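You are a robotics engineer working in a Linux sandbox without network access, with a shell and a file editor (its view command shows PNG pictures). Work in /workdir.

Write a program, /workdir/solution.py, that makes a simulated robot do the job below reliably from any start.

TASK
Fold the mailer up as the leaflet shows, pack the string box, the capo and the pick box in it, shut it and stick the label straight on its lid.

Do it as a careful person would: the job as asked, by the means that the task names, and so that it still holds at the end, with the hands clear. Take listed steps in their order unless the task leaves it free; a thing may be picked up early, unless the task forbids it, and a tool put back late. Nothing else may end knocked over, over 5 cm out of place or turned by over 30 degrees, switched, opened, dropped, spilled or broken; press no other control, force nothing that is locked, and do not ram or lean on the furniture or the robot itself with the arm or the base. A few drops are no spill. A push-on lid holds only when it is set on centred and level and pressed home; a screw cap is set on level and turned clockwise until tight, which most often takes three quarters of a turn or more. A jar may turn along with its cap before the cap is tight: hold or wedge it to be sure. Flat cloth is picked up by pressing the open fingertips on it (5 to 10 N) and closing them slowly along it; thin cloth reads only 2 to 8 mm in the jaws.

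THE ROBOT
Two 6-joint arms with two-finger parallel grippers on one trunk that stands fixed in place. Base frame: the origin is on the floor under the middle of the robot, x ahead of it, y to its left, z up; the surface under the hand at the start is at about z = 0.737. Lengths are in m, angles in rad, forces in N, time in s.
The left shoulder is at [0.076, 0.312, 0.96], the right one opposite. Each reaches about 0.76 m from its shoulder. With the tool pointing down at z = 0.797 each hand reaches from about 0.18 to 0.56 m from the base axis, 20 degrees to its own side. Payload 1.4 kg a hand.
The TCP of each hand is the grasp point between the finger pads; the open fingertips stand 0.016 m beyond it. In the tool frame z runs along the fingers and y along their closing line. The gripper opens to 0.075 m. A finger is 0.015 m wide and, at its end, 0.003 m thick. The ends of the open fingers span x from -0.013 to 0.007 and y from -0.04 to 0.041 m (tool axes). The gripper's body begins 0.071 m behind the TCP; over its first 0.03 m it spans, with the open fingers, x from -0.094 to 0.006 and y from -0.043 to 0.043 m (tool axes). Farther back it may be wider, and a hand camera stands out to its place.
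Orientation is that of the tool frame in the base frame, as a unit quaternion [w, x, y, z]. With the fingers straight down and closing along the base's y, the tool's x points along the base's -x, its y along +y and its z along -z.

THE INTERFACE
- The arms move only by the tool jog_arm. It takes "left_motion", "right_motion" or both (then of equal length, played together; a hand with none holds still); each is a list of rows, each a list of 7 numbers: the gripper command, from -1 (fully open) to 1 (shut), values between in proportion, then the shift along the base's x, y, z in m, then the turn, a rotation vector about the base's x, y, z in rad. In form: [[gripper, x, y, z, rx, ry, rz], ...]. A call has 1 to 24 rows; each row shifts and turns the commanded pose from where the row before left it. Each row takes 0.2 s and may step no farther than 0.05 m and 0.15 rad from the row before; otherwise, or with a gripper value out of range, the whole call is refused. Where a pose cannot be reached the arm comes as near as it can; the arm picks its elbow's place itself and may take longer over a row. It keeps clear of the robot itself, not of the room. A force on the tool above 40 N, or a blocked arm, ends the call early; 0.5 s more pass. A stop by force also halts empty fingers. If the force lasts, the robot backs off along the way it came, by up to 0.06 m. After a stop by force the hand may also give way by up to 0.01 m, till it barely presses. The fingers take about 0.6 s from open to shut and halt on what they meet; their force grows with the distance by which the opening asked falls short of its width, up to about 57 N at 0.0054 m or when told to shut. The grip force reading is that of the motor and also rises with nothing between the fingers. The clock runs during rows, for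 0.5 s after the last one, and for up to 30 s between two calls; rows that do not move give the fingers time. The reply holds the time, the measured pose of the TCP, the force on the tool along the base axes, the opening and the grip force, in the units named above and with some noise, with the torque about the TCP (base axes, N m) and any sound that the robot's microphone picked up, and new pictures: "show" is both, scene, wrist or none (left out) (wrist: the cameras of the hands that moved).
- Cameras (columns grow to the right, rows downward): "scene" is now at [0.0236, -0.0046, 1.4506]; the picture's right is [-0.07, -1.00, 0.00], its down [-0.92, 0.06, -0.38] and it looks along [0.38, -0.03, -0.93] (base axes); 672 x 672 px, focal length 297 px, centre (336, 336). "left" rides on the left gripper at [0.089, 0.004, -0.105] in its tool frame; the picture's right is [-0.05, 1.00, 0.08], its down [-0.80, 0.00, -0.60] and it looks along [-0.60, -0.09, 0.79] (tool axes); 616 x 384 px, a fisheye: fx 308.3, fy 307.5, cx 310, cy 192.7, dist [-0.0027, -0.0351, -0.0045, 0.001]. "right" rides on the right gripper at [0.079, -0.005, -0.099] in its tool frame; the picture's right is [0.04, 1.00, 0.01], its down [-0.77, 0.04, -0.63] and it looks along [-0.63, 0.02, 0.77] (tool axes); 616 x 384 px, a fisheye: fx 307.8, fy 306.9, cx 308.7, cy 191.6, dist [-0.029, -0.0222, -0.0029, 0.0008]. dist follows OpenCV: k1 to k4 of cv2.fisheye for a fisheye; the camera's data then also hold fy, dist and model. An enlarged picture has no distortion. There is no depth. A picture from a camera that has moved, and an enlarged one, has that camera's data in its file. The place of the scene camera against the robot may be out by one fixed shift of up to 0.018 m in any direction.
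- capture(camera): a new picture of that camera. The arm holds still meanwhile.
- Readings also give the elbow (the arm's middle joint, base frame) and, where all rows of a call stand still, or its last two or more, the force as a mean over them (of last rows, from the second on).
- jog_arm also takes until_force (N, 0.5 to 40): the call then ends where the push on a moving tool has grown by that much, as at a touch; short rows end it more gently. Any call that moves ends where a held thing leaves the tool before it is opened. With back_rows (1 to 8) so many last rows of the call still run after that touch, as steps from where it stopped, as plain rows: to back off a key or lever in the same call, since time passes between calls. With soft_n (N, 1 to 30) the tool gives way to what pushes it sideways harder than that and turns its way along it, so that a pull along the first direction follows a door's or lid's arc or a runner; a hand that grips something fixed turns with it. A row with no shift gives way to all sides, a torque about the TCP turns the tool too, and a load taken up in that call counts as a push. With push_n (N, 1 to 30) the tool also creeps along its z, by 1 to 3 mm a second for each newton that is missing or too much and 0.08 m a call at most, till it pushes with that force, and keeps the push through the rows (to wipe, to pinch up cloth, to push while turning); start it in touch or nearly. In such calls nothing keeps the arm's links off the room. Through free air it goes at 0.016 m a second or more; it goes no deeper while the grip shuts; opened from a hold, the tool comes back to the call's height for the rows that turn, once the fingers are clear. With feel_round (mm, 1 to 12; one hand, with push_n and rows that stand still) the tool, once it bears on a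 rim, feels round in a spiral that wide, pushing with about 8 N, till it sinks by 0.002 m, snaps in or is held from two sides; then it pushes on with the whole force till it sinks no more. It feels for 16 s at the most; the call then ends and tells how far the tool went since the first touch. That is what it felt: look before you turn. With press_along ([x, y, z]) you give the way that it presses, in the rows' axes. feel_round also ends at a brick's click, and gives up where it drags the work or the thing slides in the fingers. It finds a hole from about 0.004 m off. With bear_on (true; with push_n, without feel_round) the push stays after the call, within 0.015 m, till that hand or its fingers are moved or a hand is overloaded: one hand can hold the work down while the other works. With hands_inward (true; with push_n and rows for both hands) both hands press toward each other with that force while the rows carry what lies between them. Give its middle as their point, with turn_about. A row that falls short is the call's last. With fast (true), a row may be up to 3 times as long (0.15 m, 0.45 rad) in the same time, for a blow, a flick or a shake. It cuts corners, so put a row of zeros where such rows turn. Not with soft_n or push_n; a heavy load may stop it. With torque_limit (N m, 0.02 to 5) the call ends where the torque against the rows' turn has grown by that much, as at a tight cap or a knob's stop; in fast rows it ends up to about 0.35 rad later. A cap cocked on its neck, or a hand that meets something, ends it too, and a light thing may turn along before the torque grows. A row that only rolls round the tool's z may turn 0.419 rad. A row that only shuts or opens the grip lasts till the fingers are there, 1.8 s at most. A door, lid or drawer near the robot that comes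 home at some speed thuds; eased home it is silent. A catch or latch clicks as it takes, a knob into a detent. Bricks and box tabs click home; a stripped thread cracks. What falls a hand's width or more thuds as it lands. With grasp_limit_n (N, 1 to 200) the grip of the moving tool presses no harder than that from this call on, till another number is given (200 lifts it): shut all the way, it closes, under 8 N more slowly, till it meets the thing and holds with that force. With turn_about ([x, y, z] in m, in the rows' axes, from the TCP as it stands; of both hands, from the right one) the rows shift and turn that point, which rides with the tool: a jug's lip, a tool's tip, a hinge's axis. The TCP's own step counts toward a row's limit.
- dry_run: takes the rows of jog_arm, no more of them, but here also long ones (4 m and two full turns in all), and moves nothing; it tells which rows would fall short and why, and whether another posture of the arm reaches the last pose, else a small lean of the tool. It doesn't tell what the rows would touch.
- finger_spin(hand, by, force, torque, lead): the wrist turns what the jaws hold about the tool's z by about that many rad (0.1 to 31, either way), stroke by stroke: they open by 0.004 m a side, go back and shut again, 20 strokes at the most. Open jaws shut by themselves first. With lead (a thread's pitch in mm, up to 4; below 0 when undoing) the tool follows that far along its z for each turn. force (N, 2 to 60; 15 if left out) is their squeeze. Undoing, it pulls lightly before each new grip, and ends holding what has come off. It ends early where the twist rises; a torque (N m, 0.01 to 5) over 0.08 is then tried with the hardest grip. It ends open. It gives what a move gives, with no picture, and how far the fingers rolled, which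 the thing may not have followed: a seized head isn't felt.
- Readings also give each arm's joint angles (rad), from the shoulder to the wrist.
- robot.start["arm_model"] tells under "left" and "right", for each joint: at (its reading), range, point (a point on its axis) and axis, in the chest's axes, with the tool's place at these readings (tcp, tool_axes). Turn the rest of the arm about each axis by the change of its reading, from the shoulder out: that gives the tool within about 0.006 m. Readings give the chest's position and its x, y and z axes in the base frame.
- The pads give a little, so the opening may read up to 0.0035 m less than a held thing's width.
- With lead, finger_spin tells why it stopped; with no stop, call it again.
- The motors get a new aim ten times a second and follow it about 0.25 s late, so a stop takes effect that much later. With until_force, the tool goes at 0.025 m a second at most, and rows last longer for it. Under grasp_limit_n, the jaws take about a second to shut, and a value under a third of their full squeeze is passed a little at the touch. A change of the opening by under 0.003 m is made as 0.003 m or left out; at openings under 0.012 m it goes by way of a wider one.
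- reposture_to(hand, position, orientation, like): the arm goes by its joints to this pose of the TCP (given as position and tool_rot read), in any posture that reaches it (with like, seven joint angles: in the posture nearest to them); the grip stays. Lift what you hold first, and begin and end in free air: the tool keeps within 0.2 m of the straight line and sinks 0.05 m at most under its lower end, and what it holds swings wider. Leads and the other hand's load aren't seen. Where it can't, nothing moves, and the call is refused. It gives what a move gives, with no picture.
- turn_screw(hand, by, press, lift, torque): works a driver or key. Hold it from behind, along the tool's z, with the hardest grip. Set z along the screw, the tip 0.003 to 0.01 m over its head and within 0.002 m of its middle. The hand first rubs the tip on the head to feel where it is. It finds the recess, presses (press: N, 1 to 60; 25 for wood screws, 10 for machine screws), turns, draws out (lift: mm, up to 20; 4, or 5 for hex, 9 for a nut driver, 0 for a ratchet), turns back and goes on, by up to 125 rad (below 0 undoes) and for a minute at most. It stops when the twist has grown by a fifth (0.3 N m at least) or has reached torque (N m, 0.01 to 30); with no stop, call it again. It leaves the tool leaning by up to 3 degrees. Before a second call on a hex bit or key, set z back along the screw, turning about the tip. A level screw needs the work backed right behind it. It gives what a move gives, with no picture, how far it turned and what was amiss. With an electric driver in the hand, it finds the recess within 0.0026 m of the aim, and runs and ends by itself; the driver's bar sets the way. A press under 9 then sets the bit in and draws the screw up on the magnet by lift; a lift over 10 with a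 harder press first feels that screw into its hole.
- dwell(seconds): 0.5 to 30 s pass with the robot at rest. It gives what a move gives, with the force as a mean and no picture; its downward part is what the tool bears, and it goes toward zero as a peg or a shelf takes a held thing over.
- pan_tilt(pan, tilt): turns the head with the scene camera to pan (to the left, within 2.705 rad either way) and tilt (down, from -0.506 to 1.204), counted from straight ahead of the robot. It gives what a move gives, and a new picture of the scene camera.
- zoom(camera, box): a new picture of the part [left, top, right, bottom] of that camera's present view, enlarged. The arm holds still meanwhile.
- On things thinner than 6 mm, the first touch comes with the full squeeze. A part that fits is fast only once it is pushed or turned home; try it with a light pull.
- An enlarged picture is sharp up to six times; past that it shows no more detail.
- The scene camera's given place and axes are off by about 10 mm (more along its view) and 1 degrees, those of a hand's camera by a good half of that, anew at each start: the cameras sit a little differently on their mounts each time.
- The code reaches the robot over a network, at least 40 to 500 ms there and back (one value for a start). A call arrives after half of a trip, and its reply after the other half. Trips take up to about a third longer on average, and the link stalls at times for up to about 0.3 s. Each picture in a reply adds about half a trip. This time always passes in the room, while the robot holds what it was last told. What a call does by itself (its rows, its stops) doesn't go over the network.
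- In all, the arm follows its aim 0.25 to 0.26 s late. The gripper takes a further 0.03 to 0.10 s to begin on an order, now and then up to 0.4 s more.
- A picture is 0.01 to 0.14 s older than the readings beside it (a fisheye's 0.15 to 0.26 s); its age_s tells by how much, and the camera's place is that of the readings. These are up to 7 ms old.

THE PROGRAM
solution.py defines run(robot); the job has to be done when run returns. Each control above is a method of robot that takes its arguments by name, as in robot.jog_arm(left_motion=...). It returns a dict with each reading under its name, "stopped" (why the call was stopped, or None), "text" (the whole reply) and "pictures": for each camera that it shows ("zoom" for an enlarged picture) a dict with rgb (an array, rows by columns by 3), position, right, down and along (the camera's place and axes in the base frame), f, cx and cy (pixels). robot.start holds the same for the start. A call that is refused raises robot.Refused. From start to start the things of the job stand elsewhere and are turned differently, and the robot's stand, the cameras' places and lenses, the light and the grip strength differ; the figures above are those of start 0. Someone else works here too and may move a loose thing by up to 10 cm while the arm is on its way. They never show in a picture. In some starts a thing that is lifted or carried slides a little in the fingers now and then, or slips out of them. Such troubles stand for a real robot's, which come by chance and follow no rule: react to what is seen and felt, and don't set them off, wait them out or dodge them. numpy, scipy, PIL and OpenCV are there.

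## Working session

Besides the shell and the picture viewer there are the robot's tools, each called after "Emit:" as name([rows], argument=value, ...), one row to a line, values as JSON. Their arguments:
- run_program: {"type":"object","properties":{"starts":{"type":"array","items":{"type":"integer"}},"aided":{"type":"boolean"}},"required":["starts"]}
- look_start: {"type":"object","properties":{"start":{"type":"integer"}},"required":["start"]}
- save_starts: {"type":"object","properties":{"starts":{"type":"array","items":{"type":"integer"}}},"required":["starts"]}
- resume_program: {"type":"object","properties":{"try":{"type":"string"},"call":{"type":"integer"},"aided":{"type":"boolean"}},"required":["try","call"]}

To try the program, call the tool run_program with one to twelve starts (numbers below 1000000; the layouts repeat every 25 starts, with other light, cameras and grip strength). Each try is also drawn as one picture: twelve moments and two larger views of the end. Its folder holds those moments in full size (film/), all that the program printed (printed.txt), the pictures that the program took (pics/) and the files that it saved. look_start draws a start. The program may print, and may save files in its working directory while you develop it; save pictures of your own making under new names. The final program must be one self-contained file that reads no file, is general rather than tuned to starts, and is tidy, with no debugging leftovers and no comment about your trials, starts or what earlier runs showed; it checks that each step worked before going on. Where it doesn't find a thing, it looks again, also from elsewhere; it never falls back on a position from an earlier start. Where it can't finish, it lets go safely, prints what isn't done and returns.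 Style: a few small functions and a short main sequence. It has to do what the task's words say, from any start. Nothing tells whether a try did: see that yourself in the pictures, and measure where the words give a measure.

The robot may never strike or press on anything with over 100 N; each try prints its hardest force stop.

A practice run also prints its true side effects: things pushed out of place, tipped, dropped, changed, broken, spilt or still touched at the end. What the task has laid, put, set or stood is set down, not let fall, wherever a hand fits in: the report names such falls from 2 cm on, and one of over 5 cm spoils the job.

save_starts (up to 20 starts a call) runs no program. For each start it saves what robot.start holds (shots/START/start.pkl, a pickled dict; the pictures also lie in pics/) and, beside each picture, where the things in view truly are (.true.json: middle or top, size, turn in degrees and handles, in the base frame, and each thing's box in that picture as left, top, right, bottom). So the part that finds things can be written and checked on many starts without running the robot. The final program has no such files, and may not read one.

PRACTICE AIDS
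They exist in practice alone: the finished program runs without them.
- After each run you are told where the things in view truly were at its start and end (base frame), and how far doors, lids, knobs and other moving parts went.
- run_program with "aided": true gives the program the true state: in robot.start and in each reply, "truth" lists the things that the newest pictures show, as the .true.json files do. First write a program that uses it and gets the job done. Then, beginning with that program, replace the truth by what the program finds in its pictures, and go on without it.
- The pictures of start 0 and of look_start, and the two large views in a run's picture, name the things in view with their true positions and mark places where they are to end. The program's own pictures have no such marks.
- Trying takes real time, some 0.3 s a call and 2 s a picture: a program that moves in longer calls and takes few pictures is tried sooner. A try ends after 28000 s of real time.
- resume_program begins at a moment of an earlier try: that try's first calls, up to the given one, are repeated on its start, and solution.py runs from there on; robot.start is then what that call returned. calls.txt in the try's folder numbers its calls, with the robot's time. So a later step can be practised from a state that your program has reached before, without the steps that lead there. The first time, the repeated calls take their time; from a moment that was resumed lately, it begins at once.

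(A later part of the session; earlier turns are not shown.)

```bash
cd /workdir && wc src/*.py dev/dbg.py && cat src/k_*.py
```

```text
    74    327   2184 src/a_geo.py
    84    637   4450 src/b_model.py
   156   1194   8391 src/c_arm.py
   382   2807  21617 src/d_world.py
   289   1892  15817 src/e_rig.py
   200   1495  11468 src/f_find.py
   298   1979  14707 src/g_hold.py
   201   1445  10999 src/h_walls.py
   158   1083   9036 src/i_sides.py
   110    724   5609 src/j_pack.py
   133    825   6673 src/k_lid.py
    85    435   4006 src/l_label.py
    42    213   1901 src/m_main.py
   241   1072  15318 dev/dbg.py
  2453  16128 132176 total
# ---------------------------------------------------------------- the lid

LID = ["lid", "tuck", "wingL", "wingR"]


def backstop(rig, hand):
    """The plan by which a hand stands its shut fingers on the table right behind the back wall."""
    s, options = SIDE[hand], []
    for u, tilt, away, far in product((38, 48), (44, 52), (0.02, 0.15), ((0.08, 0.035, 0), (0.045, 0.025, 0.05), (0, 0.02, 0.07))):
        hold = pressing(rig.at(s * u, 74, 1), tilted(rig, (s, away), tilt, (0, -1)), 10)
        near = [hold[0].moved(rig.world.box()[0] @ (A(far) * [s, 1, 1])), hold[0].moved(rig.way(s, 0.4) * 0.01)]
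        options.append(((u - 38) / 10 + 5 * away + 30 * far[2], Way(near=near, hold=hold[1:])))
    return options, rig.world.card(["back"])


def wing_options(rig, hand, wanted):
    """Ways to take a wing of the standing lid by its faces from above and bend it in."""
    name, s = "wing" + END[hand], SIDE[hand]
    wing, start = crease(rig, name, 198), rig.world.angle(name)
    for lean, peak in product((50, 58, 65), (wanted, wanted - 8)):
        def held(angle, gap=0.0):
            return Pose(wing.at(29, angle), wing.tool(angle, -s * lean, s), gap)
        yield (lean - 50) / 4 + (wanted - peak) / 2, Way(
            pinch=[held(start, 0.04).back(0.05), held(start, 0.04), held(start)], bend=[held(angle) for angle in np.linspace(start, peak, 8)[1:]],
            leave=[held(90), held(90, 0.03), held(90, 0.03).back(0.06)])


def tuck_options(rig, hand, wanted):
    """Ways to take the tuck flap by its faces and bend it forward."""
    s, a, b = SIDE[hand], rig.world.angle("lid"), rig.world.angle("tuck")
    for u, lean, camera, peak in product((0, s * 25), (0, 15, 30, 42), (1, -1), wanted - A([0, 9, 18])):
        lid = crease(rig, "lid", u)

        def held(angle, bend, radius=27, gap=0.0):
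            return Pose(lid.next(119.5, angle).at(radius, angle + bend), lid.tool(angle + bend, s * lean, camera), gap)
        yield (lean / 30) ** 2 + (wanted - peak) / 4 + abs(u) / 50, Way(
            pinch=[held(a, b, 75, 0.05), held(a, b, gap=0.05), held(a, b)],
            bend=[held(*angles) for angles in np.linspace((a, b), (-6, peak), 6)[1:]],
            leave=[held(0, 0.58 * peak, radius, gap) for radius, gap in ((27, 0), (27, 0.04), (75, 0.04))])


def fold_flap(rig, hand, name, options, peak, least):
    """Bend a wing or the tuck flap until it stays at the least angle."""
    world = rig.world
    world.locked.pop(name, None)

    def step(tries):
        way = set_to(rig, FOR_LID, hand, lambda: ((options(rig, hand, peak + 6 * tries), world.card(LID)), backstop(rig, OTHER[hand])))
        pinch(rig, hand, way.pinch, 0.02)
        rig.move({hand: way.bend}, step=0.015, wait=22)
        rig.move({hand: way.leave}, step=0.02)
        world.expect(**{name: least + 5})

    def is_bent(tries):
        look(rig, {"lid": range(-10, 21, 2), name: range(0, 111, 4)})
        return world.angle(name) > least - 3 * tries
    persist(rig, f"folding the lid's {'tuck flap' if name == 'tuck' else hand + ' wing'}", step, is_bent)


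def nearer_hand(rig):
    return LEFT if rig.at(0, 0)[1] > -0.02 else RIGHT


def crease_options(rig, hand):
    """Ways to push the bent tuck flap on under the lid with one finger, till both fingers have the fold between them."""
    s, a, b = SIDE[hand], rig.world.angle("lid"), rig.world.angle("tuck")
    lid = crease(rig, "lid", -s * 40)
    for lean, camera in product((0, 12, 24, 34), (1, -1)):
        push = [Pose(lid.next(119.5, angle).at(36, angle + bend, -CARD / 2) - gap / 2 * lid.along(tool + 90),
                     lid.tool(tool, s * lean, camera), gap, force * rig.way(0, 1, -1.5))
                for angle, bend, tool, gap, force in np.linspace((a, b, 10, 0.055, 0), (41, 120, 22, 0.042, 3.5), 5)]
        yield (lean / 20) ** 2, Way(near=[push[0].moved(-far * lid.along(min(a + b, 75) + 110)) for far in (0.06, 0.007)], push=push,
                                    leave=[push[-1].eased(gap=0.06), push[-1].back(0.08, gap=OPEN)])


def crease_tuck(rig, gap):
    """Squeeze the tuck flap against the lid; the narrower the gap, the farther it stays bent."""
    world, hand = rig.world, nearer_hand(rig)
    way = set_to(rig, FOR_LID, hand, lambda: ((crease_options(rig, hand), world.card(LID)), backstop(rig, OTHER[hand])))
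    rig.move({hand: way.near})
    rig.settle(hand)
    rig.track(hand, way.push, 0.016)
    rig.move({hand: [rig.goal[hand].moved(gap=gap)]}, wait=22, grasp_limit_n=200)
    rig.trim[hand] *= 0
    rig.push(hand, way.leave, step=0.015)
    world.expect(lid=20, tuck=95)


def shut_options(rig, hand):
    """Ways to take the lid by its front fold, steer the tuck flap in behind the front wall and press the lid home with one finger."""
    lid, start = crease(rig, "lid", 0), rig.world.angle("lid")
    for lean, camera, tilt in product((0, 12, 24, 34), (1, -1), (39, 32)):
        def fork(angle, tool, gap):
            return Pose(lid.at(90, angle, -CARD / 2) + gap / 2 * lid.along(tool + 90), lid.tool(tool, SIDE[hand] * lean, camera), gap)
        seat, home = fork(start, max(start - 38, -8), 0.042), fork(91, 0, 0.06)
        yield (lean / 20) ** 2 + (39 - tilt) / 2, Way(
            near=[seat.back(0.08), seat.back(0.015)], lower=[seat, fork(56, 22, 0.04)], insert=[fork(56, 22, 0.029), fork(77, tilt, 0.029)],
            home=[fork(78, 18, 0.036), fork(81, 0, 0.06), home], leave=[home.moved(UP * 0.07)])


def lead_lid_down(rig):
    world, hand = rig.world, nearer_hand(rig)
    way = make_room(rig, lambda: {hand: (list(shut_options(rig, hand)), world.card(LID + ["front"]))}, FOR_LID)[hand]
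    rig.travel({hand: way[0]})
    check_mailer(rig)
    rig.move({hand: way.near}, grasp_limit_n=200)
    rig.settle(hand)
    rig.track(hand, way.lower)
    rig.move({hand: way.insert[:1]}, wait=3)
    rig.track(hand, way.insert + way.home)
    rig.move({hand: [way.home[-1].moved(force=-5 * UP)]}, step=0.012, wait=15)
    rig.trim[hand] *= 0
    rig.move({hand: way.leave}, step=0.02)
    world.expect(lid=89)


def shut_lid(rig):
    world = rig.world
    for hand in (RIGHT, LEFT):
        fold_flap(rig, hand, "wing" + END[hand], wing_options, 154, 79)
    fold_flap(rig, nearer_hand(rig), "tuck", tuck_options, 105, 38)

    def step(tries):
        if world.angle("tuck") < 70 or tries == 3:
            crease_tuck(rig, 0.018 * (tries < 3))
        else:
            lead_lid_down(rig)

    def is_shut(_):
        look(rig, {"lid": range(0, 93, 3), "tuck": range(40, 111, 7)})
        return world.angle("lid") > 84
    persist(rig, "shutting the lid", step, is_shut, 7)
    world.fix(back=90, lid=90, tuck=90, wingL=90, wingR=90)
```

```bash
cd /workdir && cat src/c_*.py src/m_*.py
```

```text
# ---------------------------------------------------------------- arms and cameras

JOINTS = [0, 1, 3, 4, 5, 6]
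TIP = A([-0.002, 0.0, 0.016])          # between the fingertips, from the TCP in tool axes
STIFFNESS = A([70, 70, 70, 11, 11, 11])    # of the joints, N m per rad
SAG = rad([0, 0.05, 0.08, 0.55, 0.5, 0])   # how far the joints give, per N m
# Balls that cover a hand: x, y, z from the fingertips and radius (mm). The first two are the fingertips.
FINGER_BALLS = [(x, s * y, z, r) for x, y, z, r in (
    (0, 1, -4, 4), (1, 3, -17, 5), (-13, 3, -18, 5), (-1, 6, -34, 8), (-17, 6, -34, 7), (-31, 6, -36, 7),
    (-5, 10, -57, 12), (-28, 10, -57, 12), (-51, 10, -59, 12)) for s in (1, -1)]
HAND_BALLS = A(FINGER_BALLS + [(x, y, -94, 22) for x in (-11, -42, -73) for y in (-27, 27)] + [
    (-42, 0, -135, 34), (-42, 0, -180, 34), (91, 0, -130, 26), (40, 0, -138, 10)]) / 1000
BALL_SPREAD = np.sign(HAND_BALLS[:, 1]) * np.r_[np.full(len(FINGER_BALLS), 0.5), np.full(10, 0.22)]
RADII = np.r_[HAND_BALLS[:, 3], np.full(9, 0.038), 0.045, 0.045]
LEEWAY = np.minimum(RADII + 0.003, 0.022)      # the room that each ball should have


class Arm:
    """Kinematics of one arm, for one pose or many. Its poses are those of the point between the fingertips."""

    UPRIGHT = A([0, 0, 0, 0, np.pi / 2, 0])

    def __init__(self, start, hand):
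        m, chest = start["arm_model"][hand], A(start["chest position"])
        self.at, self.range = A(m["at"])[JOINTS], A(m["range"])[JOINTS]
        self.points, self.axes = A(m["point"])[JOINTS] + chest, unit(A(m["axis"])[JOINTS])
        self.R = Rotation.from_matrix(A(m["tool_axes"]).T).as_matrix()
        self.p = A(m["tcp"]) + chest + self.R @ TIP
        self.p, self.R, self.points, self.axes = self.forward(self.UPRIGHT)
        self.at = self.UPRIGHT
        self.points[4, 0] -= 0.026      # to the middle of that joint's motor
        self.straight = -np.diff(np.arctan2(*np.diff(self.points[1:4, ::2].T)))[0]      # the elbow of the stretched arm
        self.range[1:3, 0] = -0.6, self.straight + 0.2

    def forward(self, q):
        """Tip, tool axes, and a point and the axis of every joint."""
        turns = rot(self.axes * (q - self.at)[..., None])
        R, t, points, axes = np.eye(3) + 0 * turns[..., 0, :, :], np.zeros(3), [], []
        for j, (c, a) in enumerate(zip(self.points, self.axes)):
            points.append(R @ c + t)
            axes.append(R @ a)
            R = R @ turns[..., j, :, :]
            t = points[-1] - R @ c
        return R @ self.p + t, R @ self.R, np.stack(points, -2), np.stack(axes, -2)

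    def inverse(self, p, R):
        """Joint angles for a pose, whether or not the joints can turn that far."""
        base, shoulder, elbow, pitch = self.points[:4]
        centre = A([*self.points[5, :2], self.points[4, 2]])
        x, y, z = np.moveaxis(p - R @ (self.p - centre) - base, -1, 0)
        swing = np.arctan2(y, x)
        M = rot(-swing[..., None] * UP) @ R
        dip = np.arctan2(M[..., 0, 2], M[..., 2, 2]) % (2 * np.pi)
        upper, fore, wrist, foot = (complex(d[2], d[0]) for d in (elbow - shoulder, pitch - elbow, centre - pitch, shoulder - base))
        span = z + 1j * np.hypot(x, y) - foot - wrist * np.exp(1j * dip)
        cosine = (np.abs(span) ** 2 - abs(upper) ** 2 - abs(fore) ** 2) / (2 * abs(upper * fore))
        bend = self.straight + np.arccos(np.clip(cosine, -1, 1)) - 3 * np.clip(cosine - 1, 0, 0.3)
        lift = np.angle(span / (upper + fore * np.exp(1j * bend)))
        turns = [swing, lift, bend, dip - lift - bend, -np.arcsin(np.clip(M[..., 1, 2], -1, 1)), np.arctan2(M[..., 1, 0], M[..., 1, 1])]
        return self.UPRIGHT + np.stack(turns, -1) * np.sign(self.axes.sum(1))

    def slack(self, q):
        """How far the joints are from the ends of their ranges."""
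        return np.minimum(q - self.range[:, 0], self.range[:, 1] - q).min(-1)

    def balls(self, q, gap):
        """Centres of the balls that cover the hand and the arm."""
        p, R, points, _ = self.forward(q)
        hand = HAND_BALLS[:, :3] + np.multiply.outer(gap, BALL_SPREAD)[..., None] * [0, 1, 0]
        links = [np.linspace(points[..., j, :], points[..., j + 1, :], n, axis=-2)[..., 1:, :] for j, n in ((1, 5), (2, 7))]
        return np.concatenate([p[..., None, :] + hand @ np.swapaxes(R, -1, -2), *links, points[..., 4:5, :]], -2)

    def give(self, q, force):
        """How much farther the joints must be sent for the fingertips to press with this force."""
        p, _, points, axes = self.forward(q)
        return (np.cross(axes, p[..., None, :] - points) * force[..., None, :]).sum(-1) / STIFFNESS

    def sag(self, q):
        """How far the arm's own weight bends each joint."""
        p, R, points, axes = self.forward(q)
        centres = np.r_[(points[1:5] + points[2:6]) / 2, [p + R @ [-0.04, 0, -0.115]]]
        weights = np.outer([1.47, 0.98, 0.46, 0.4, 0.75], -9.81 * UP)
        return SAG * [axes[j] @ np.cross(centres - points[j], weights)[max(j - 1, 0):].sum(0) for j in range(6)]


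def distance_apart(way, others):
    """The least distance between one arm's balls along a way and the other arm's along each of several ways.
    Ways of equal length are gone together, otherwise the shorter one first."""
    use, m, n = np.r_[0, 1, 12, 13, 16:len(RADII)], len(way), others.shape[1]
    steps = np.arange(m if m == n else m + n - 1)
    a = way[..., use, :].astype(np.float32)[np.clip(steps - (n - 1) * (n < m), 0, m - 1)]
    b = others[..., use, :].astype(np.float32)[:, np.clip(steps - (m - 1) * (m < n), 0, n - 1)]
    square = (b ** 2).sum(-1)[..., None] + (a ** 2).sum(-1)[..., None, :] - b @ (2 * a.swapaxes(-1, -2))
    radii = np.r_[RADII[use][:-1], 0.03].astype(np.float32)       # the wrists' motors may come nearer than the rest
    return (np.sqrt(np.abs(square)) - np.add.outer(radii, radii)).min((1, 2, 3, 4))


class Camera:
    """A picture with its lens and its place."""

    def __init__(self, picture):
        self.rgb = picture["rgb"]
        self.p = A(picture["position"], float)
        self.R = Rotation.from_matrix(A([picture[k] for k in ("right", "down", "along")]).T).as_matrix()
        self.f = A([picture["f"], picture.get("fy", picture["f"])])
        self.centre = A([picture["cx"], picture["cy"]]) - 0.5
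        self.lens = [*picture["dist"][::-1], 1] if picture.get("dist") is not None else None

    def project(self, X):
        d = (X - self.p) @ self.R
        if self.lens is None:
            return self.centre + self.f * d[..., :2] / np.maximum(d[..., 2:], 1e-3)
        r = np.linalg.norm(d[..., :2], axis=-1, keepdims=True) + 1e-12
        angle = np.minimum(np.arctan2(r, d[..., 2:]), 1.4)
        return self.centre + self.f * d[..., :2] / r * angle * np.polyval(self.lens, angle ** 2)

    def ray(self, uv):
        xy = (A(uv, float) - self.centre) / self.f
        if self.lens is None:
            return unit(np.concatenate([xy, np.ones_like(xy[..., :1])], -1)) @ self.R.T
        angle = r = np.linalg.norm(xy, axis=-1, keepdims=True) + 1e-12
        for _ in range(8):
            angle = r / np.polyval(self.lens, angle ** 2)
        return np.concatenate([xy / r * np.sin(angle), np.cos(angle)], -1) @ self.R.T

    def on_level(self, uv, z):
        """Where the rays of these pixels meet the height z."""
        d = self.ray(uv)
        return self.p + d * (z - self.p[2]) / d[..., 2:]

    def sees(self, uv, border=4):
        inside = ((uv > border) & (uv < A(self.rgb.shape[1::-1]) - 1 - border)).all(-1)
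        return inside if self.lens is None else inside & (np.linalg.norm((uv - self.centre) / self.f, axis=-1) < 0.93)


def sample(image, uv):
    return map_coordinates(image, [uv[..., 1], uv[..., 0]], order=1, mode="nearest")


def brownness(rgb):
    smooth = cv2.GaussianBlur(rgb.astype(np.float32), (0, 0), 0.7) + 8
    return np.log(smooth[..., 0] / smooth[..., 2])


def whiteness(rgb):
    return np.log(cv2.GaussianBlur(rgb.astype(np.float32), (0, 0), 0.5).min(2) + 8)


def flutes(rgb):
    """The small dark spots that the card's flutes show on its cut faces."""
    light = np.log(cv2.GaussianBlur(rgb.astype(np.float32).mean(2), (0, 0), 0.7) + 8)
    return cv2.GaussianBlur(cv2.morphologyEx(light, cv2.MORPH_BLACKHAT, disc(7)), (0, 0), 1.5)


def disc(width):
    return cv2.getStructuringElement(cv2.MORPH_ELLIPSE, (int(width) | 1,) * 2)
# ---------------------------------------------------------------- the job

def square_up(rig, wish, within):
    """Bring the mailer, if need be, this near (x, y, yaw) to the best place for what comes next."""
    goal = PLACES[place_dislikes(rig, wish).argmin()]

    def is_square(tries):
        look(rig)
        return (np.cos(rig.world.place() - goal) > np.cos(A(within) * (1 + tries / 2))).all()
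    if not is_square(0):
        persist(rig, "squaring the mailer up", lambda _: shift_mailer(rig, goal), is_square)


def steps():
    yield "finding the things", get_bearings
    yield "turning the blank", partial(square_up, wish=FOR_WALLS, within=(1, 1, 0.52))
    yield "lifting the back wall", partial(raise_wall, wall="back", least=44)
    for wall in FORE:
        yield f"raising the {wall} wall", partial(raise_wall, wall=wall, least=83)
    yield "squaring the mailer up", partial(square_up, wish=FOR_SIDES, within=(0.025, 0.035, 0.11))
    for wall in FORE:
        yield f"keeping the {wall} wall up", partial(raise_wall, wall=wall, least=77)
    for hand, wall in product(HANDS, FORE):
        yield f"folding the {hand} {wall} ear in", partial(fold_ear, hand=hand, wall=wall)
    for hand in HANDS:
        yield f"folding the {hand} side wall", partial(fold_side, hand=hand)
    yield "packing the string box, the capo and the pick box", pack
    yield "squaring the mailer up again", partial(square_up, wish=FOR_LID, within=(0.06, 0.06, 0.25))
    yield "shutting the lid", shut_lid
    yield "sticking the label on", label_lid


def run(robot):
    rig, to_do = Rig(robot), list(steps())
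    try:
        while to_do:
            to_do[0][1](rig)
            del to_do[0]
    except (Trouble, robot.Refused) as trouble:
        with suppress(Trouble, robot.Refused):
            let_go(rig)
        print(f"Stopped: {trouble}. Not done: {', '.join(what for what, _ in to_do)}.")
```

```bash
cd /workdir && cat src/e_*.py src/g_*.py
```

```text
# ---------------------------------------------------------------- moving

OPEN = 0.075
TRUNK_CORNER = A([0.185, -0.5, 0.868])


class Pose(NamedTuple):
    """A waypoint: the point between the fingertips, the tool's axes, the opening and the force to press with."""
    p: np.ndarray
    R: np.ndarray
    gap: float = 0.0
    force: np.ndarray = np.zeros(3)

    def toward(self, other, share):
        return Pose(self.p + (other.p - self.p) * share, rot(rotvec(other.R @ self.R.T) * share) @ self.R,
                    other.gap, self.force + (other.force - self.force) * share)

    def moved(self, by=0.0, **changes):
        return self._replace(p=self.p + by, **changes)

    def eased(self, by=0.0, **changes):
        """The pose without its force."""
        return self.moved(by, force=np.zeros(3), **changes)

    def back(self, distance, **changes):
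        """The pose drawn back along the fingers."""
        return self.eased(-distance * self.R[:, 2], **changes)

    def carried(self, R, t):
        return Pose(R @ self.p + t, R @ self.R, self.gap, R @ self.force)


class Way(list):
    """Waypoints in named stretches."""

    def __init__(self, **stretches):
        super().__init__(pose for stretch in stretches.values() for pose in stretch)
        vars(self).update(stretches)

    def carried(self, R, t):
        return Way(**{name: [pose.carried(R, t) for pose in stretch] for name, stretch in vars(self).items()})


class Block(NamedTuple):
    middle: np.ndarray
    axes: np.ndarray
    half: np.ndarray

    def distance(self, points):
        beyond = np.abs((points - self.middle) @ self.axes) - self.half
        return np.linalg.norm(np.maximum(beyond, 0), axis=-1) + np.minimum(beyond.max(-1), 0)


class Rig:
    """The robot, moved by true fingertip poses."""

    sounds, adrift = "", False

    def __init__(self, robot):
        self.robot, self.now = robot, dict(robot.start)
        self.arms = {h: Arm(self.now, h) for h in HANDS}
        self.world = World(self.arms)
        self.sent = {h: read_pose(self.now, h) for h in HANDS}      # the command, as the readings would give it
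        self.goal = {h: Pose(*self.sent[h], OPEN) for h in HANDS}   # where the fingertips are meant to be
        self.obstacles = {"robot": Block(TRUNK_CORNER * UP, np.eye(3), np.abs([*TRUNK_CORNER[:2], 0.035]))}
        self.table = Block(np.zeros(3), np.eye(3), A([2, 2, 2]))    # the space over the table, until its edge is seen
        self.trim = {h: np.zeros(3) for h in HANDS}                 # what is added to make up for friction
        self.exits = {}                                             # the ways by which hands let go of what they hold
        self.doubts = []                                            # places where a thing was not seen past the arms

    def call(self, control, **arguments):
        self.now.update(getattr(self.robot, control)(**arguments))
        self.sounds += "".join(re.findall(r"heard:.*", self.now["text"]))
        return self.now

    def heard(self, sound):
        return sound in self.sounds

    def gap(self, hand):
        return self.now[hand + "_finger_gap"]

    def joints(self, hand):
        return A(self.now[hand + "_joint angles"])[JOINTS]

    def pose(self, hand):
        self.world.reset(self.world.PLAY[hand], 0, 0)
        return self.world.true_pose(hand, self.joints(hand), *read_pose(self.now, hand))

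    def miss(self, hand):
        return self.goal[hand].p - self.pose(hand)[0]

    def command_for(self, hand, pose):
        """The command that brings the fingertips to a true pose and makes them press as wanted."""
        arm, q = self.arms[hand], self.world.joints_for(hand, pose.p, pose.R, pose.force)
        q -= arm.sag(q)
        beyond = q - np.clip(q, arm.range[:, 0] + 0.01, arm.range[:, 1] - 0.01)
        if (np.abs(beyond) > [0.04, 0.04, 0.5, 0.06, 0.06, 0.15]).any():
            raise Trouble(f"the {hand} hand cannot reach {np.round(pose.p, 3).tolist()}")
        return arm.forward(q - beyond + [0, beyond[2] / 2, 0, beyond[2] / 2, 0, 0])[:2]

    def interpolate(self, ways, step, turn, last):
        """Cut the hands' ways into steps that they take together."""
        steps = {h: [] for h in ways}
        for k in range(max(map(len, ways.values()))):
            to = {h: way[min(k, len(way) - 1)] for h, way in ways.items()}
            n = max(max((np.linalg.norm(to[h].p - last[h].p) + 0.002 * np.linalg.norm(to[h].force - last[h].force)) / step,
                        np.linalg.norm(rotvec(to[h].R @ last[h].R.T)) / turn, k == 0 or to[h].gap != last[h].gap) for h in ways)
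            for h in ways:
                steps[h] += [last[h].toward(to[h], s) for s in np.linspace(0, 1, int(np.ceil(n - 1e-3)) + 1)[1:]]
            last = to
        return steps

    def rows(self, hand, poses):
        """The rows that take a hand's command through these poses."""
        rows = []
        for pose, (p1, R1) in [(pose, self.command_for(hand, pose.moved(self.trim[hand]))) for pose in poses]:
            p0, R0 = self.sent[hand]
            shift, spin = p1 - R1 @ TIP - (p0 - R0 @ TIP), rotvec(R1 @ R0.T)
            shift, spin = shift / max(1, np.linalg.norm(shift) / 0.0499), spin / max(1, np.linalg.norm(spin) / 0.1499)
            self.sent[hand], self.goal[hand] = (p0 - R0 @ TIP + shift + rot(spin) @ R0 @ TIP, rot(spin) @ R0), pose
            rows.append([float(n) for n in (1 - 2 * pose.gap / OPEN, *shift, *spin)])
        return rows

    def move(self, ways, step=0.035, turn=0.13, wait=0, **options):
        """Take the hands along their waypoints. A stop takes both hands' commands back to where they are."""
        steps = {h: way + way[-1:] * wait for h, way in self.interpolate(ways, step, turn, self.goal).items()}
        while any(steps.values()):
            self.call("jog_arm", **{h + "_motion": self.rows(h, way[:24]) for h, way in steps.items()}, **options)
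            done, stopped = 24, self.now["stopped"]
            if stopped or "out of reach" in self.now["text"]:
                meant, self.adrift = dict(self.goal), True
                for h in HANDS:
                    if stopped or h + " hand out of reach" in self.now["text"]:
                        self.sent[h], self.goal[h] = read_pose(self.now, h), Pose(*self.pose(h), meant[h].gap)
                        self.trim[h] = np.zeros(3)
                slip = re.search(r"row (\d+).*left the tool", stopped or "")
                if not slip:
                    raise Trouble("an arm was stopped on its way")
                done = int(slip[1])
                self.move({h: [steps[h][done - 1] if h in steps else meant[h]] for h in HANDS}, step=0.015)
            steps = {h: way[done:] for h, way in steps.items()}

    def push(self, hand, way, **options):
        """Move a hand that pushes the card, while the hand that holds the card down pushes back."""
        hold = self.goal[OTHER[hand]]
        self.move({hand: way, OTHER[hand]: [hold.moved(force=hold.force * UP - 0.8 * pose.force * LEVEL) for pose in way]}, **options)

    def settle(self, *hands, within=0.0015, most=0.008):
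        """Make up for the joints' friction; a hand that presses down keeps its height."""
        for _ in range(4):
            miss = {h: self.miss(h) * (LEVEL if self.goal[h].force.any() else 1) for h in hands}
            miss = {h: m for h, m in miss.items() if np.linalg.norm(m) > within}
            if not miss:
                return
            for h in miss:
                self.trim[h] = np.clip(self.trim[h] + miss[h], -most, most)
            self.move({h: [self.goal[h]] for h in miss})

    def track(self, hand, way, stride=0.014, most=0.03):
        """Push card along waypoints, making up for what the hand stays behind, while the other hand holds against it."""
        other, path = OTHER[hand], self.interpolate({hand: way}, stride / 8, 0.035, self.goal)[hand]
        places, (p0, R0) = A([pose.p for pose in path]), self.pose(other)
        reached, stalls, drift = 0, 0, np.zeros(3)
        while reached < len(path) - 2 and stalls < 4:
            aim = min(reached + 8, len(path) - 1)
            self.push(hand, [path[aim].moved(drift)], step=stride / 1.5)
            p1, R1 = self.pose(other)
            drift = (p1 - p0 + np.cross(rotvec(R1 @ R0.T) * UP, places[aim] - p0) * (self.gap(other) > 0.001)) * LEVEL
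            trim = self.trim[hand] + 0.8 * self.miss(hand)
            self.trim[hand] = trim / max(1, np.linalg.norm(trim) / most)
            misses = np.linalg.norm(places[reached:aim + 1] + drift - self.pose(hand)[0], axis=1)
            gain = (misses - 1e-4 * np.arange(len(misses))).argmin()
            reached, stalls = reached + gain, 0 if gain else stalls + 1
            self.watch(hand, drift)
        self.world.x[self.world.BOX][:3] += (self.pose(other)[0] - p0) * LEVEL

    def watch(self, hand, drift):
        pass

    def room(self, points):
        return np.min([block.distance(points) for block in self.obstacles.values()], 0)

    def rate(self, hand, options, card, tips=0.0):
        """Costs and ball centres of a hand's options (dislike, waypoints). Fingertips that are to touch nothing need that much room."""
        arm, first, radii = self.arms[hand], 0 if tips else 2, np.maximum(RADII, tips * (np.arange(len(RADII)) < 2))
        p, R, gap, force = (A([[pose[k] for pose in way] for _, way in options]) for k in range(4))
        q, sent = arm.inverse(p, R), self.world.joints_for(hand, p, R, force)
        slack, centres = np.minimum(arm.slack(q), arm.slack(sent)).min(1), arm.balls(q, gap)
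        lowest = (R[:, :, 2] @ HAND_CORNERS.T + gap[..., None] * (R[:, :, 2] @ CORNER_SPREAD.T)).min(2) + p[..., 2]
        support = np.where(force[..., 2] < -1, -self.table.distance(p), 1)
        room = np.min([2 * (lowest - self.at(0, 0, 4)[2]), (self.room(centres) - radii).min(2), support], (0, 2))
        cost, fit = np.full(len(options), np.inf), (slack > 0.01) & (room > -0.003)
        near = cKDTree(card).query(centres[fit, :, first:], distance_upper_bound=0.065 + tips)[0] - radii[first:]
        cost[fit] = (short(near, 0.001, 0.0015) + short(near, LEEWAY[first:], 0.007) + short(near, 0.035, 0.025) * (tips > 0)).max(2).sum(1)
        cost += A([o[0] for o in options]) + short(room, 0.02, 0.006) + short(slack, 0.2, 0.07)
        return cost, np.stack([centres, arm.balls(sent, gap)], 2)

    def weigh(self, plans, tips=0.0, least=np.inf):
        """The least cost of the hands' plans (options, card to keep clear of) together, and the ways that have it."""
        plans, rated, ways = {**plans, **{h: ([(0, [self.goal[h]])], None) for h in HANDS if h not in plans}}, [], None
        for hand, (options, card) in plans.items():
            cost, balls = self.rate(hand, options, [-UP] if card is None else card, tips)
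            rated.append((hand, np.zeros(1) if card is None else cost, balls))
            if rated[-1][1].min() >= least:
                return np.inf, None
        (one, cost1, balls1), (two, cost2, balls2) = sorted(rated, key=lambda r: len(r[1]))
        for i in np.argsort(cost1)[:30]:
            for rivals in np.array_split(np.argsort(cost2), 1 + len(cost2) // 100):
                rivals = rivals[cost1[i] + cost2[rivals] < least]
                if not len(rivals):
                    break
                apart = distance_apart(balls1[i], balls2[rivals])
                cost = np.where(apart > -0.003, cost1[i] + cost2[rivals] + short(apart, 0.04, 0.006), np.inf)
                if cost.min() < least:
                    least, ways = cost.min(), {one: plans[one][0][i][1], two: plans[two][0][rivals[cost.argmin()]][1]}
        return (least, ways) if ways else (np.inf, None)

    def best(self, plans, tips=0.0):
        ways = self.weigh(plans, tips)[1]
        if not ways:
            raise Trouble("the arms have no room for a move")
        return {h: ways[h] for h in plans}

    def travel(self, targets, tips=0.004):
        """Take the hands to these poses through free air, with that much room for the fingertips and what they hold."""
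        def ways(hand):
            arm, a, b = self.arms[hand], self.goal[hand], targets[hand]
            q0, q1 = arm.inverse(a.p, a.R), arm.inverse(b.p, b.R)
            line = np.clip(q0 + np.outer(np.interp(range(1, 27), (4, 23), (0, 1)), q1 - q0), *(arm.range + [0.06, -0.06]).T)
            for lift, aside, fold_in in product((0, 0.07, 0.15, 0.25, 0.4, 0.6), (0, 0.15, 0.35), (0, 0.5, 1)):
                detour = A([-aside, -lift * (1 + fold_in), lift * fold_in * 1.2, 0, 0, 0])
                q = np.clip(line + np.outer(np.interp(range(1, 27), (0, 6, 21, 27), (0, 1, 1, 0)), detour),
                            np.minimum(line, arm.range[:, 0] + 0.15), np.maximum(line, arm.range[:, 1] - 0.15))
                yield 4 * np.abs(detour).sum(), [*map(Pose, *arm.forward(q)[:2], [a.gap] * 12 + [b.gap] * 14), b]
        moving = [h for h in targets if not np.allclose(targets[h].p, self.goal[h].p)]
        if moving:
            self.trim.update({h: np.zeros(3) for h in moving})
            best = self.best({h: (list(ways(h)), self.world.card()) for h in moving}, tips)
            self.move({h: way[2::3] for h, way in best.items()}, step=0.045, turn=0.145)

    def parked(self, hand, swing=0.9):
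        """A pose out of the head's sight of the table, turned as near to this far outward as there is room."""
        options = [(3 * abs(angle - swing), [Pose(self.arms[hand].points[0] * LEVEL + turn @ [0.235, 0, 0.95], turn @ DOWN, OPEN)])
                   for angle in np.arange(-0.7, 1.3, 0.1) for turn in [rot(-UP * SIDE[hand] * angle)]]
        return options[self.rate(hand, options, [-UP])[0].argmin()][1][0]

    def park(self, swing=0.9):
        """Take the hands out of the way. A stop leaves their commands off the readings, so these are then set anew."""
        self.travel({h: self.parked(h, swing) for h in HANDS})
        for hand in HANDS * self.adrift:
            (p, R), self.sent[hand] = self.sent[hand], read_pose(self.now, hand)
            with suppress(self.robot.Refused):
                self.call("reposture_to", hand=hand, position=(p - R @ TIP).tolist(), like=self.now[hand + "_joint angles"],
                          orientation=np.roll(Rotation.from_matrix(R).as_quat(), 1).tolist())
                self.sent[hand] = p, R
        self.adrift = False

    def view(self, name):
        self.call("dwell", seconds=0.5)
        return self.world.aim(View(self.call("capture", camera=name)["pictures"][name], name, self.now, self.arms))

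    def close_view(self, centre, half):
        """An enlarged picture of the scene around a point."""
        head = self.head
        head.p, head.R = head.told
        uv, size = head.project(centre), head.f[0] * half / ((centre - head.p) @ head.R[:, 2])
        corner = np.clip(uv - size, 0, A(head.rgb.shape[1::-1]) - 1 - 2 * size).astype(int)
        box = left, top, right, bottom = [int(n) for n in (*corner, *(corner + int(2 * size)))]
< truncated lines 269-280 >
...  R, t = self.world.box()
        return t + R @ A([u, v, w]) / 1000

    def way(self, u, v, w=0):
        return self.world.box()[0] @ unit([u, v, w])

    def local(self, p):
        R, t = self.world.box()
        return (p - t) @ R * 1000

# ---------------------------------------------------------------- holding and moving the mailer

END = {LEFT: "L", RIGHT: "R"}
PLACES = A(list(product(np.arange(0.33, 0.52, 0.02), np.arange(-0.26, 0.27, 0.02), rad(np.arange(-130, -49, 8)))))
# Places (x, y, yaw) where the arms best reach the work.
FOR_WALLS, FOR_SIDES, FOR_LID = A([0.455, -0.02, -1.34]), A([0.445, 0, -1.57]), A([0.4, 0, -1.57])


class Hinge(NamedTuple):
    """Places and tool axes about a point of a crease (mm, degrees; at 0 its panel lies along flat)."""
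    point: np.ndarray
    axis: np.ndarray
    flat: np.ndarray

    def along(self, angle):
        return rot(self.axis * rad(angle)) @ self.flat

    def at(self, radius, angle, ahead=0.0):
        return self.point + (self.along(angle) * radius + self.along(angle + 90) * ahead) / 1000

    def next(self, radius, angle):
        """The crease at the far edge of this one's panel."""
        return self._replace(point=self.at(radius, angle))

    def tool(self, angle, lean, camera):
        """The hand stands out at this angle, closes across the crease, leans along it and has its camera that way."""
        return frame(-self.along(angle) - self.axis * np.tan(rad(lean)), x=self.axis * camera)

    def pushing(self, length, angle, R, gap, overlap=0, force=0.0):
        """The pose in which one finger's pad, reaching that far over the panel's far edge, holds it at this angle."""
        z, y = R[:, 2], R[:, 1] * np.sign(np.cross(R[:, 1], R[:, 2]) @ self.axis)
        inward = z / np.linalg.norm(np.cross(z, self.axis)) if z @ self.along(angle + 90) < 0 else -self.along(angle)
        return Pose(self.at(length, angle, -CARD / 2) + inward * overlap / 1000 + y * gap / 2, R, gap, force * self.along(angle + 90))

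    def turned(self, pose, angle):
        R = rot(self.axis * rad(angle))
        return pose.carried(R, self.point - R @ self.point)


def crease(rig, name, place):
    """A panel's crease as it lies now, at this u or v of the pattern."""
    parent, (u, v), (a, b), _ = PANELS[name]
    R, t = rig.world.panels()[parent]
    return Hinge(t + R @ A([place if a else u, v if a else place, CARD / 2]) / 1000, R @ [a, b, 0], R @ [-b, a, 0])


def tilted(rig, toward, tilt, camera):
    """Tool axes for a hand that leans by tilt toward a way (u, v), with its camera toward a way (u, v)."""
    return frame(-rig.way(*toward) * np.sin(rad(tilt)) - UP * np.cos(rad(tilt)), x=rig.way(*camera))


def pressing(p, R, force):
    """Touch first and only then bear down, so that nothing slides."""
    return [Pose(p + 0.018 * UP, R), Pose(p - 0.003 * UP, R), Pose(p, R, 0.0, -force * UP)]


def pin_options(rig, spots, force, height=CARD):
    """Ways for a hand to hold the mailer down at one of these spots (dislike, u, v)."""
    return [(dislike + (tilt / 35) ** 2, Way(hold=pressing(p, R, force)))
            for dislike, u, v in spots for p in [rig.at(u, v, height)] for tilt, R in LEANS]


def side_parts(hand):
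    return [name + END[hand] for name in ("outer", "top", "inner", "fear", "bear")]


def gripping(grip, borne):
    return Way(hold=[grip.back(0.06, gap=0.04), grip.back(0.03, gap=0.04), grip.moved(gap=0.028), grip, borne])


def wall_grip_options(rig, hand, force):
    """Ways to grip a finished side wall and press it down, with a twist that keeps the mailer's far end on the table too."""
    s, options = SIDE[hand], []
    for place, lean, camera in product((-24, -10), (12, 20, 26), (s, -s)):
        outer = crease(rig, "outer" + END[hand], place)
        grip = Pose(outer.at(18, 90, 3.3), outer.tool(90, s * lean, camera))
        borne = Pose(grip.p, rot(rig.way(0, -s) * force * 0.005) @ grip.R, 0.0, -force * UP)
        options.append((abs(lean - 20) / 8 + (place + 24) / 20 + (camera != s), gripping(grip, borne)))
    return options


def front_grip_options(rig, hand):
    front = crease(rig, "front", 28 * SIDE[hand])
    return [(4 + (lean / 20) ** 2, gripping(grip, grip.moved(force=-0.5 * UP))) for lean, camera in product(range(-30, 31, 15), (1, -1))
            for grip in [Pose(front.at(28, 90), front.tool(90, lean, camera))]]


def take_hold(rig, ways):
    """Follow ways whose last two poses are the touch and the press."""
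    rig.exits.update({h: way[-2::-1] for h, way in ways.items()})
    rig.move({h: way[:-2] for h, way in ways.items()}, step=0.02, grasp_limit_n=200)
    if any(np.linalg.norm(rig.miss(h)) > 0.015 for h in ways):
        raise Trouble("a hand meets something on its way in")
    rig.settle(*ways, within=0.002)
    rig.move({h: way[-2:-1] for h, way in ways.items()}, step=0.008, wait=2)
    if any(way[0].gap and not 0.001 < rig.gap(h) < 0.016 for h, way in ways.items()):
        raise Trouble("the wall is not in the fingers")
    rig.move({h: way[-1:] for h, way in ways.items()}, step=0.01)


def draw_back(rig, hand):
    """Ease off and take a hand out of whatever it is in."""
    rig.trim[hand] = np.zeros(3)
    pose = Pose(*rig.pose(hand), min(rig.gap(hand) + 0.015, OPEN))
    options = [(dislike, [pose.back(far).moved(UP * high)])
               for dislike, far, high in ((30, 0, 0.005), (0, 0.06, 0.01), (2, 0.03, 0.04), (4, 0, 0.06), (15, 0.025, 0.005))]
    with suppress(Trouble):
        rig.move({hand: [pose] + options[rig.rate(hand, options, rig.world.card())[0].argmin()][1]}, step=0.012)


def let_go(rig):
    for _ in range(3):
        exits, rig.exits = rig.exits, {}
        with suppress(Trouble):
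            if exits:
                rig.move({h: way[:1] for h, way in exits.items()}, step=0.015)
                rig.trim.update({h: np.zeros(3) for h in exits})
                rig.move(exits, step=0.015)
            return rig.park()
        for hand in HANDS:
            draw_back(rig, hand)
    raise Trouble("the arms do not get clear")


def crowding(rig, places):
    """For each of these places, the cost of the mailer coming near other things or the robot, or its floor near the table's edge."""
    now = rig.world.place()
    middles = places * LEVEL + rig.at(0, 0) * UP
    edges = (rig.world.edges()[0][::3] - rig.at(0, 0)) @ rot(UP * (now - places)) + middles[:, None]
    room = np.minimum(rig.room(edges), edges[..., 0] - 0.12).min(1)
    return short(room, 0.025, 0.006) + short(room, 0.006, 0.0007) + short(-rig.table.distance(middles), 0.09, 0.02)


def next_stop(rig, goal):
    """A place on the least crowded way to a goal that takes only a small turn and shift."""
    now, cell = rig.world.place(), A([0.015, 0.015, 0.06])
    start = ((now - goal + np.pi) % (2 * np.pi) - np.pi) / cell
    corner = np.minimum(start, 0).round() - 6
    cells = np.stack(np.indices(np.abs(start).round().astype(int) + 13), -1) + corner
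    toll = A([crowding(rig, now + (layer.reshape(-1, 3) - start) * cell) for layer in cells]).reshape(cells.shape[:3]) / 10
    rest, lengths = np.where(cells.any(-1), 1e9, 0), np.linalg.norm(np.indices((3, 3, 3)) - 1, axis=0)
    for _ in range(80):
        rest = np.minimum(rest, grey_erosion(rest, structure=-lengths) + toll)
    hop = np.linalg.norm(cells - start, axis=-1)
    near = (hop < 9.3) & (rest <= max(rest.flat[hop.argmin()] - 3, 0))
    line = map_coordinates(toll, (np.linspace(start, cells[near], 10) - corner).T, order=1).mean(1)
    return now + (cells[near][(hop[near] * (0.5 + 0.7 * line) + rest[near]).argmin()] - start) * cell


def slide_options(rig, hand, motions):
    """Ways for a hand to press on a level panel on its own side and take that along. The fingers creep on card, so they go farther."""
    panels, middles, options = rig.world.panels(), A([turn @ rig.at(0, 0) + shift for turn, shift in motions]), []
    spots = [(0, "lid", 55, 152), (0, "lid", 55, 200)] if rig.world.angle("lid") > 80 else [
        (0, "floor", 55, 0), (0, "outer", 125, 0), (4, "inner", 186, 0), (0, "front", 70, -88), (0, "back", 70, 88), (0, "lid", 40, 150)]
    for (dislike, name, u, v), end in product(spots, HANDS):
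        R, t = panels.get(name + END[end]) or panels[name]
        spot = t + R @ flat([(SIDE[end] * u, v)])[0] + UP * CARD / 2000
        track = A([turn @ spot + shift for turn, shift in motions])
        track += 0.5 * (track - track[2]) - 0.25 * (middles - middles[2])
        aside, drag = -SIDE[hand] * (motions[2][0] @ (spot - rig.at(0, 0)))[1], 4 * unit(track[-1] - spot + 1e-9) - 10 * UP
        for tilt, R in LEANS[::2] if abs(R[2, 2]) > 0.99 and aside > 0 else []:
            options.append((dislike + 5 - aside / 0.04 + (tilt / 25) ** 2, Way(
                hold=pressing(track[0], R, 10), draw=[Pose(p, R, 0.0, drag) for p in track[1:]], leave=pressing(track[-1], R, 0)[1::-1])))
    card, (R, t) = rig.world.card(), motions[-1]
    costs = [rig.rate(hand, [(dislike, way[part]) for dislike, way in options], points)[0]
             for part, points in ((slice(3), card), (slice(-3, None), card @ R.T + t))]
    return [(cost, way) for cost, (_, way) in zip(np.max(costs, 0), options)]


def carry_options(rig, hand, motions):
    """Ways for a hand to take the mailer along by a wall that is locked."""
    grips, card = wall_grip_options(rig, hand, 0.5), rig.world.card(side_parts(hand) + ["front"])
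    if rig.world.angle("outerR") > 80:
        grips += front_grip_options(rig, hand)
    costs = [rig.rate(hand, [(dislike, way.carried(R, t)) for dislike, way in grips], card @ R.T + t)[0] for R, t in motions]
    return [(cost, Way(hold=way, draw=[way[-1].carried(*m) for m in motions[1:]], leave=way.carried(*motions[-1])[-2::-1]))
            for cost, (_, way) in zip(np.max(costs, 0), grips)]


def move_mailer(rig, goal):
    """Take the mailer over the table: by a wall if it is open and has a locked one, else under both hands."""
    world = rig.world
    motions = [motion(world.place(), place) for place in np.linspace(world.place(), goal, 5)]
    if world.angle("outerL") > 80 > world.angle("lid"):
        plans = [{h: (carry_options(rig, h, motions), [-UP])} for h in HANDS if world.angle("outer" + END[h]) > 80]
        ways = rig.best(min(plans, key=lambda plan: rig.weigh(plan)[0]))
    else:
        ways = rig.best({h: (slide_options(rig, h, motions), [-UP]) for h in HANDS})
    rig.travel({h: way[0] for h, way in ways.items()})
    check_mailer(rig)
    take_hold(rig, {h: way.hold for h, way in ways.items()})
    rig.exits = {}
    rig.move({h: way.draw for h, way in ways.items()}, step=0.008, turn=0.08)
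    with suppress(Trouble):
        rig.settle(*ways, within=0.004, most=0.025)
    world.x[world.PLACE], rig.exits = goal, {h: way.leave for h, way in ways.items()}
    let_go(rig)
    look(rig)


def better_place(rig, plan, wish, least):
    """The place for the mailer, if there is one, where the hands' plans cost least and less than this."""
    world, here, goal = rig.world, rig.world.x.copy(), None
    dislikes = place_dislikes(rig, wish)
    order = dislikes.copy()
    for _ in range(30):
        k = order.argmin()
        if order[k] >= least:
            break
        world.x[world.PLACE] = PLACES[k]
        cost = dislikes[k] + rig.weigh(plan(), least=least - dislikes[k])[0]
        least, goal = (cost, PLACES[k]) if cost < least else (least, goal)
        order += 6 * np.exp(-(((PLACES - PLACES[k]) / [0.03, 0.045, 0.2]) ** 2).sum(1))
        order[k] = np.inf
    world.x = here
    return goal


def make_room(rig, plan, wish):
    """The hands' ways for a step, after moving the mailer if they reach it much better elsewhere."""
    least, ways = rig.weigh(plan())
    for bother in (12, 25, 60):
        goal = better_place(rig, plan, wish, least - bother) if least > bother else None
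        if goal is None:
            break
        shift_mailer(rig, goal)
        least, ways = rig.weigh(plan())
    if not ways:
        raise Trouble("there is no room for the arms to do it")
    return ways


def place_dislikes(rig, wish):
    """How much worse than the best each place is: crowded, far from the wished one or with the feeder in the right hand's way."""
    beside = PLACES * LEVEL + rig.at(0, 0) * UP + rot(UP * PLACES) @ [0.17, 0.12, 0.04]
    dislikes = np.concatenate([crowding(rig, some) for some in np.array_split(PLACES, 10)])
    dislikes += ((np.abs(PLACES - wish) / [0.03, 0.018, 0.14]) ** [2, 1, 2]).sum(1)
    dislikes += short(rig.obstacles["feeder"].distance(beside), 0.11, 0.025)
    return dislikes - dislikes.min()


def shift_mailer(rig, goal):
    for _ in range(12):
        stop = next_stop(rig, goal)
        move_mailer(rig, stop)
        if np.allclose(np.sin(stop - goal), 0):
            return
    raise Trouble("the mailer does not turn")


def is_near(seen, thing):
    return seen and np.linalg.norm(seen.middle - thing.middle) < 0.012 and abs(seen.axes[:, 0] @ thing.axes[:, 1]) < 0.15


def make_sure(rig, seen, place):
    """Go on only if a thing is still seen in its place, or was found there again after the arms had hidden it."""
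    if not seen and not any(np.linalg.norm(place - doubt) < 0.006 for doubt in rig.doubts):
        rig.doubts.append(place)
        raise Doubt("it is not seen where it was")


def check_mailer(rig):
    """Look past the arms whether the mailer is still in its place."""
    world, before = rig.world, rig.world.x
    world.nudge(rig.close_view(rig.at(0, 50, 30), 0.27), world.SLIDES, (16, 8, 4, 2))
    moved, world.x = np.abs(world.x - before)[world.PLACE], before
    make_sure(rig, (moved < [0.007, 0.007, 0.05]).all(), rig.at(0, 0))


def set_to(rig, wish, hand, plans):
    """Bring a hand to the beginning of its work and let the other one hold the mailer. plans gives (options, card to avoid) for each."""
    world, other = rig.world, OTHER[hand]
    ways = make_room(rig, lambda: {h: (list(options), card) for h, (options, card) in zip((hand, other), plans())}, wish)
    planned = world.place()
    rig.travel({h: way[0] for h, way in ways.items()})
    check_mailer(rig)
    take_hold(rig, {other: ways[other].carried(*motion(planned, world.place()))})
    world.loosen(0.003, 1)
    world.see(rig.view(hand))
    return ways[hand].carried(*motion(planned, world.place()))


def persist(rig, what, step, is_done, tries=4):
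    """Take a step until it is seen to be done. Both are told how often it has been taken before."""
    rig.doubts, failures = [], 0
    while failures < tries and len(rig.doubts) < 12:
        try:
            step(failures)
        except Trouble as trouble:
            print(f"{what}: {trouble}")
            failures -= isinstance(trouble, Doubt)
            for hand in set(HANDS) - set(rig.exits):
                draw_back(rig, hand)
        let_go(rig)
        if is_done(max(failures, 0)):
            return
        failures += 1
    raise Trouble(f"{what} does not work")
```

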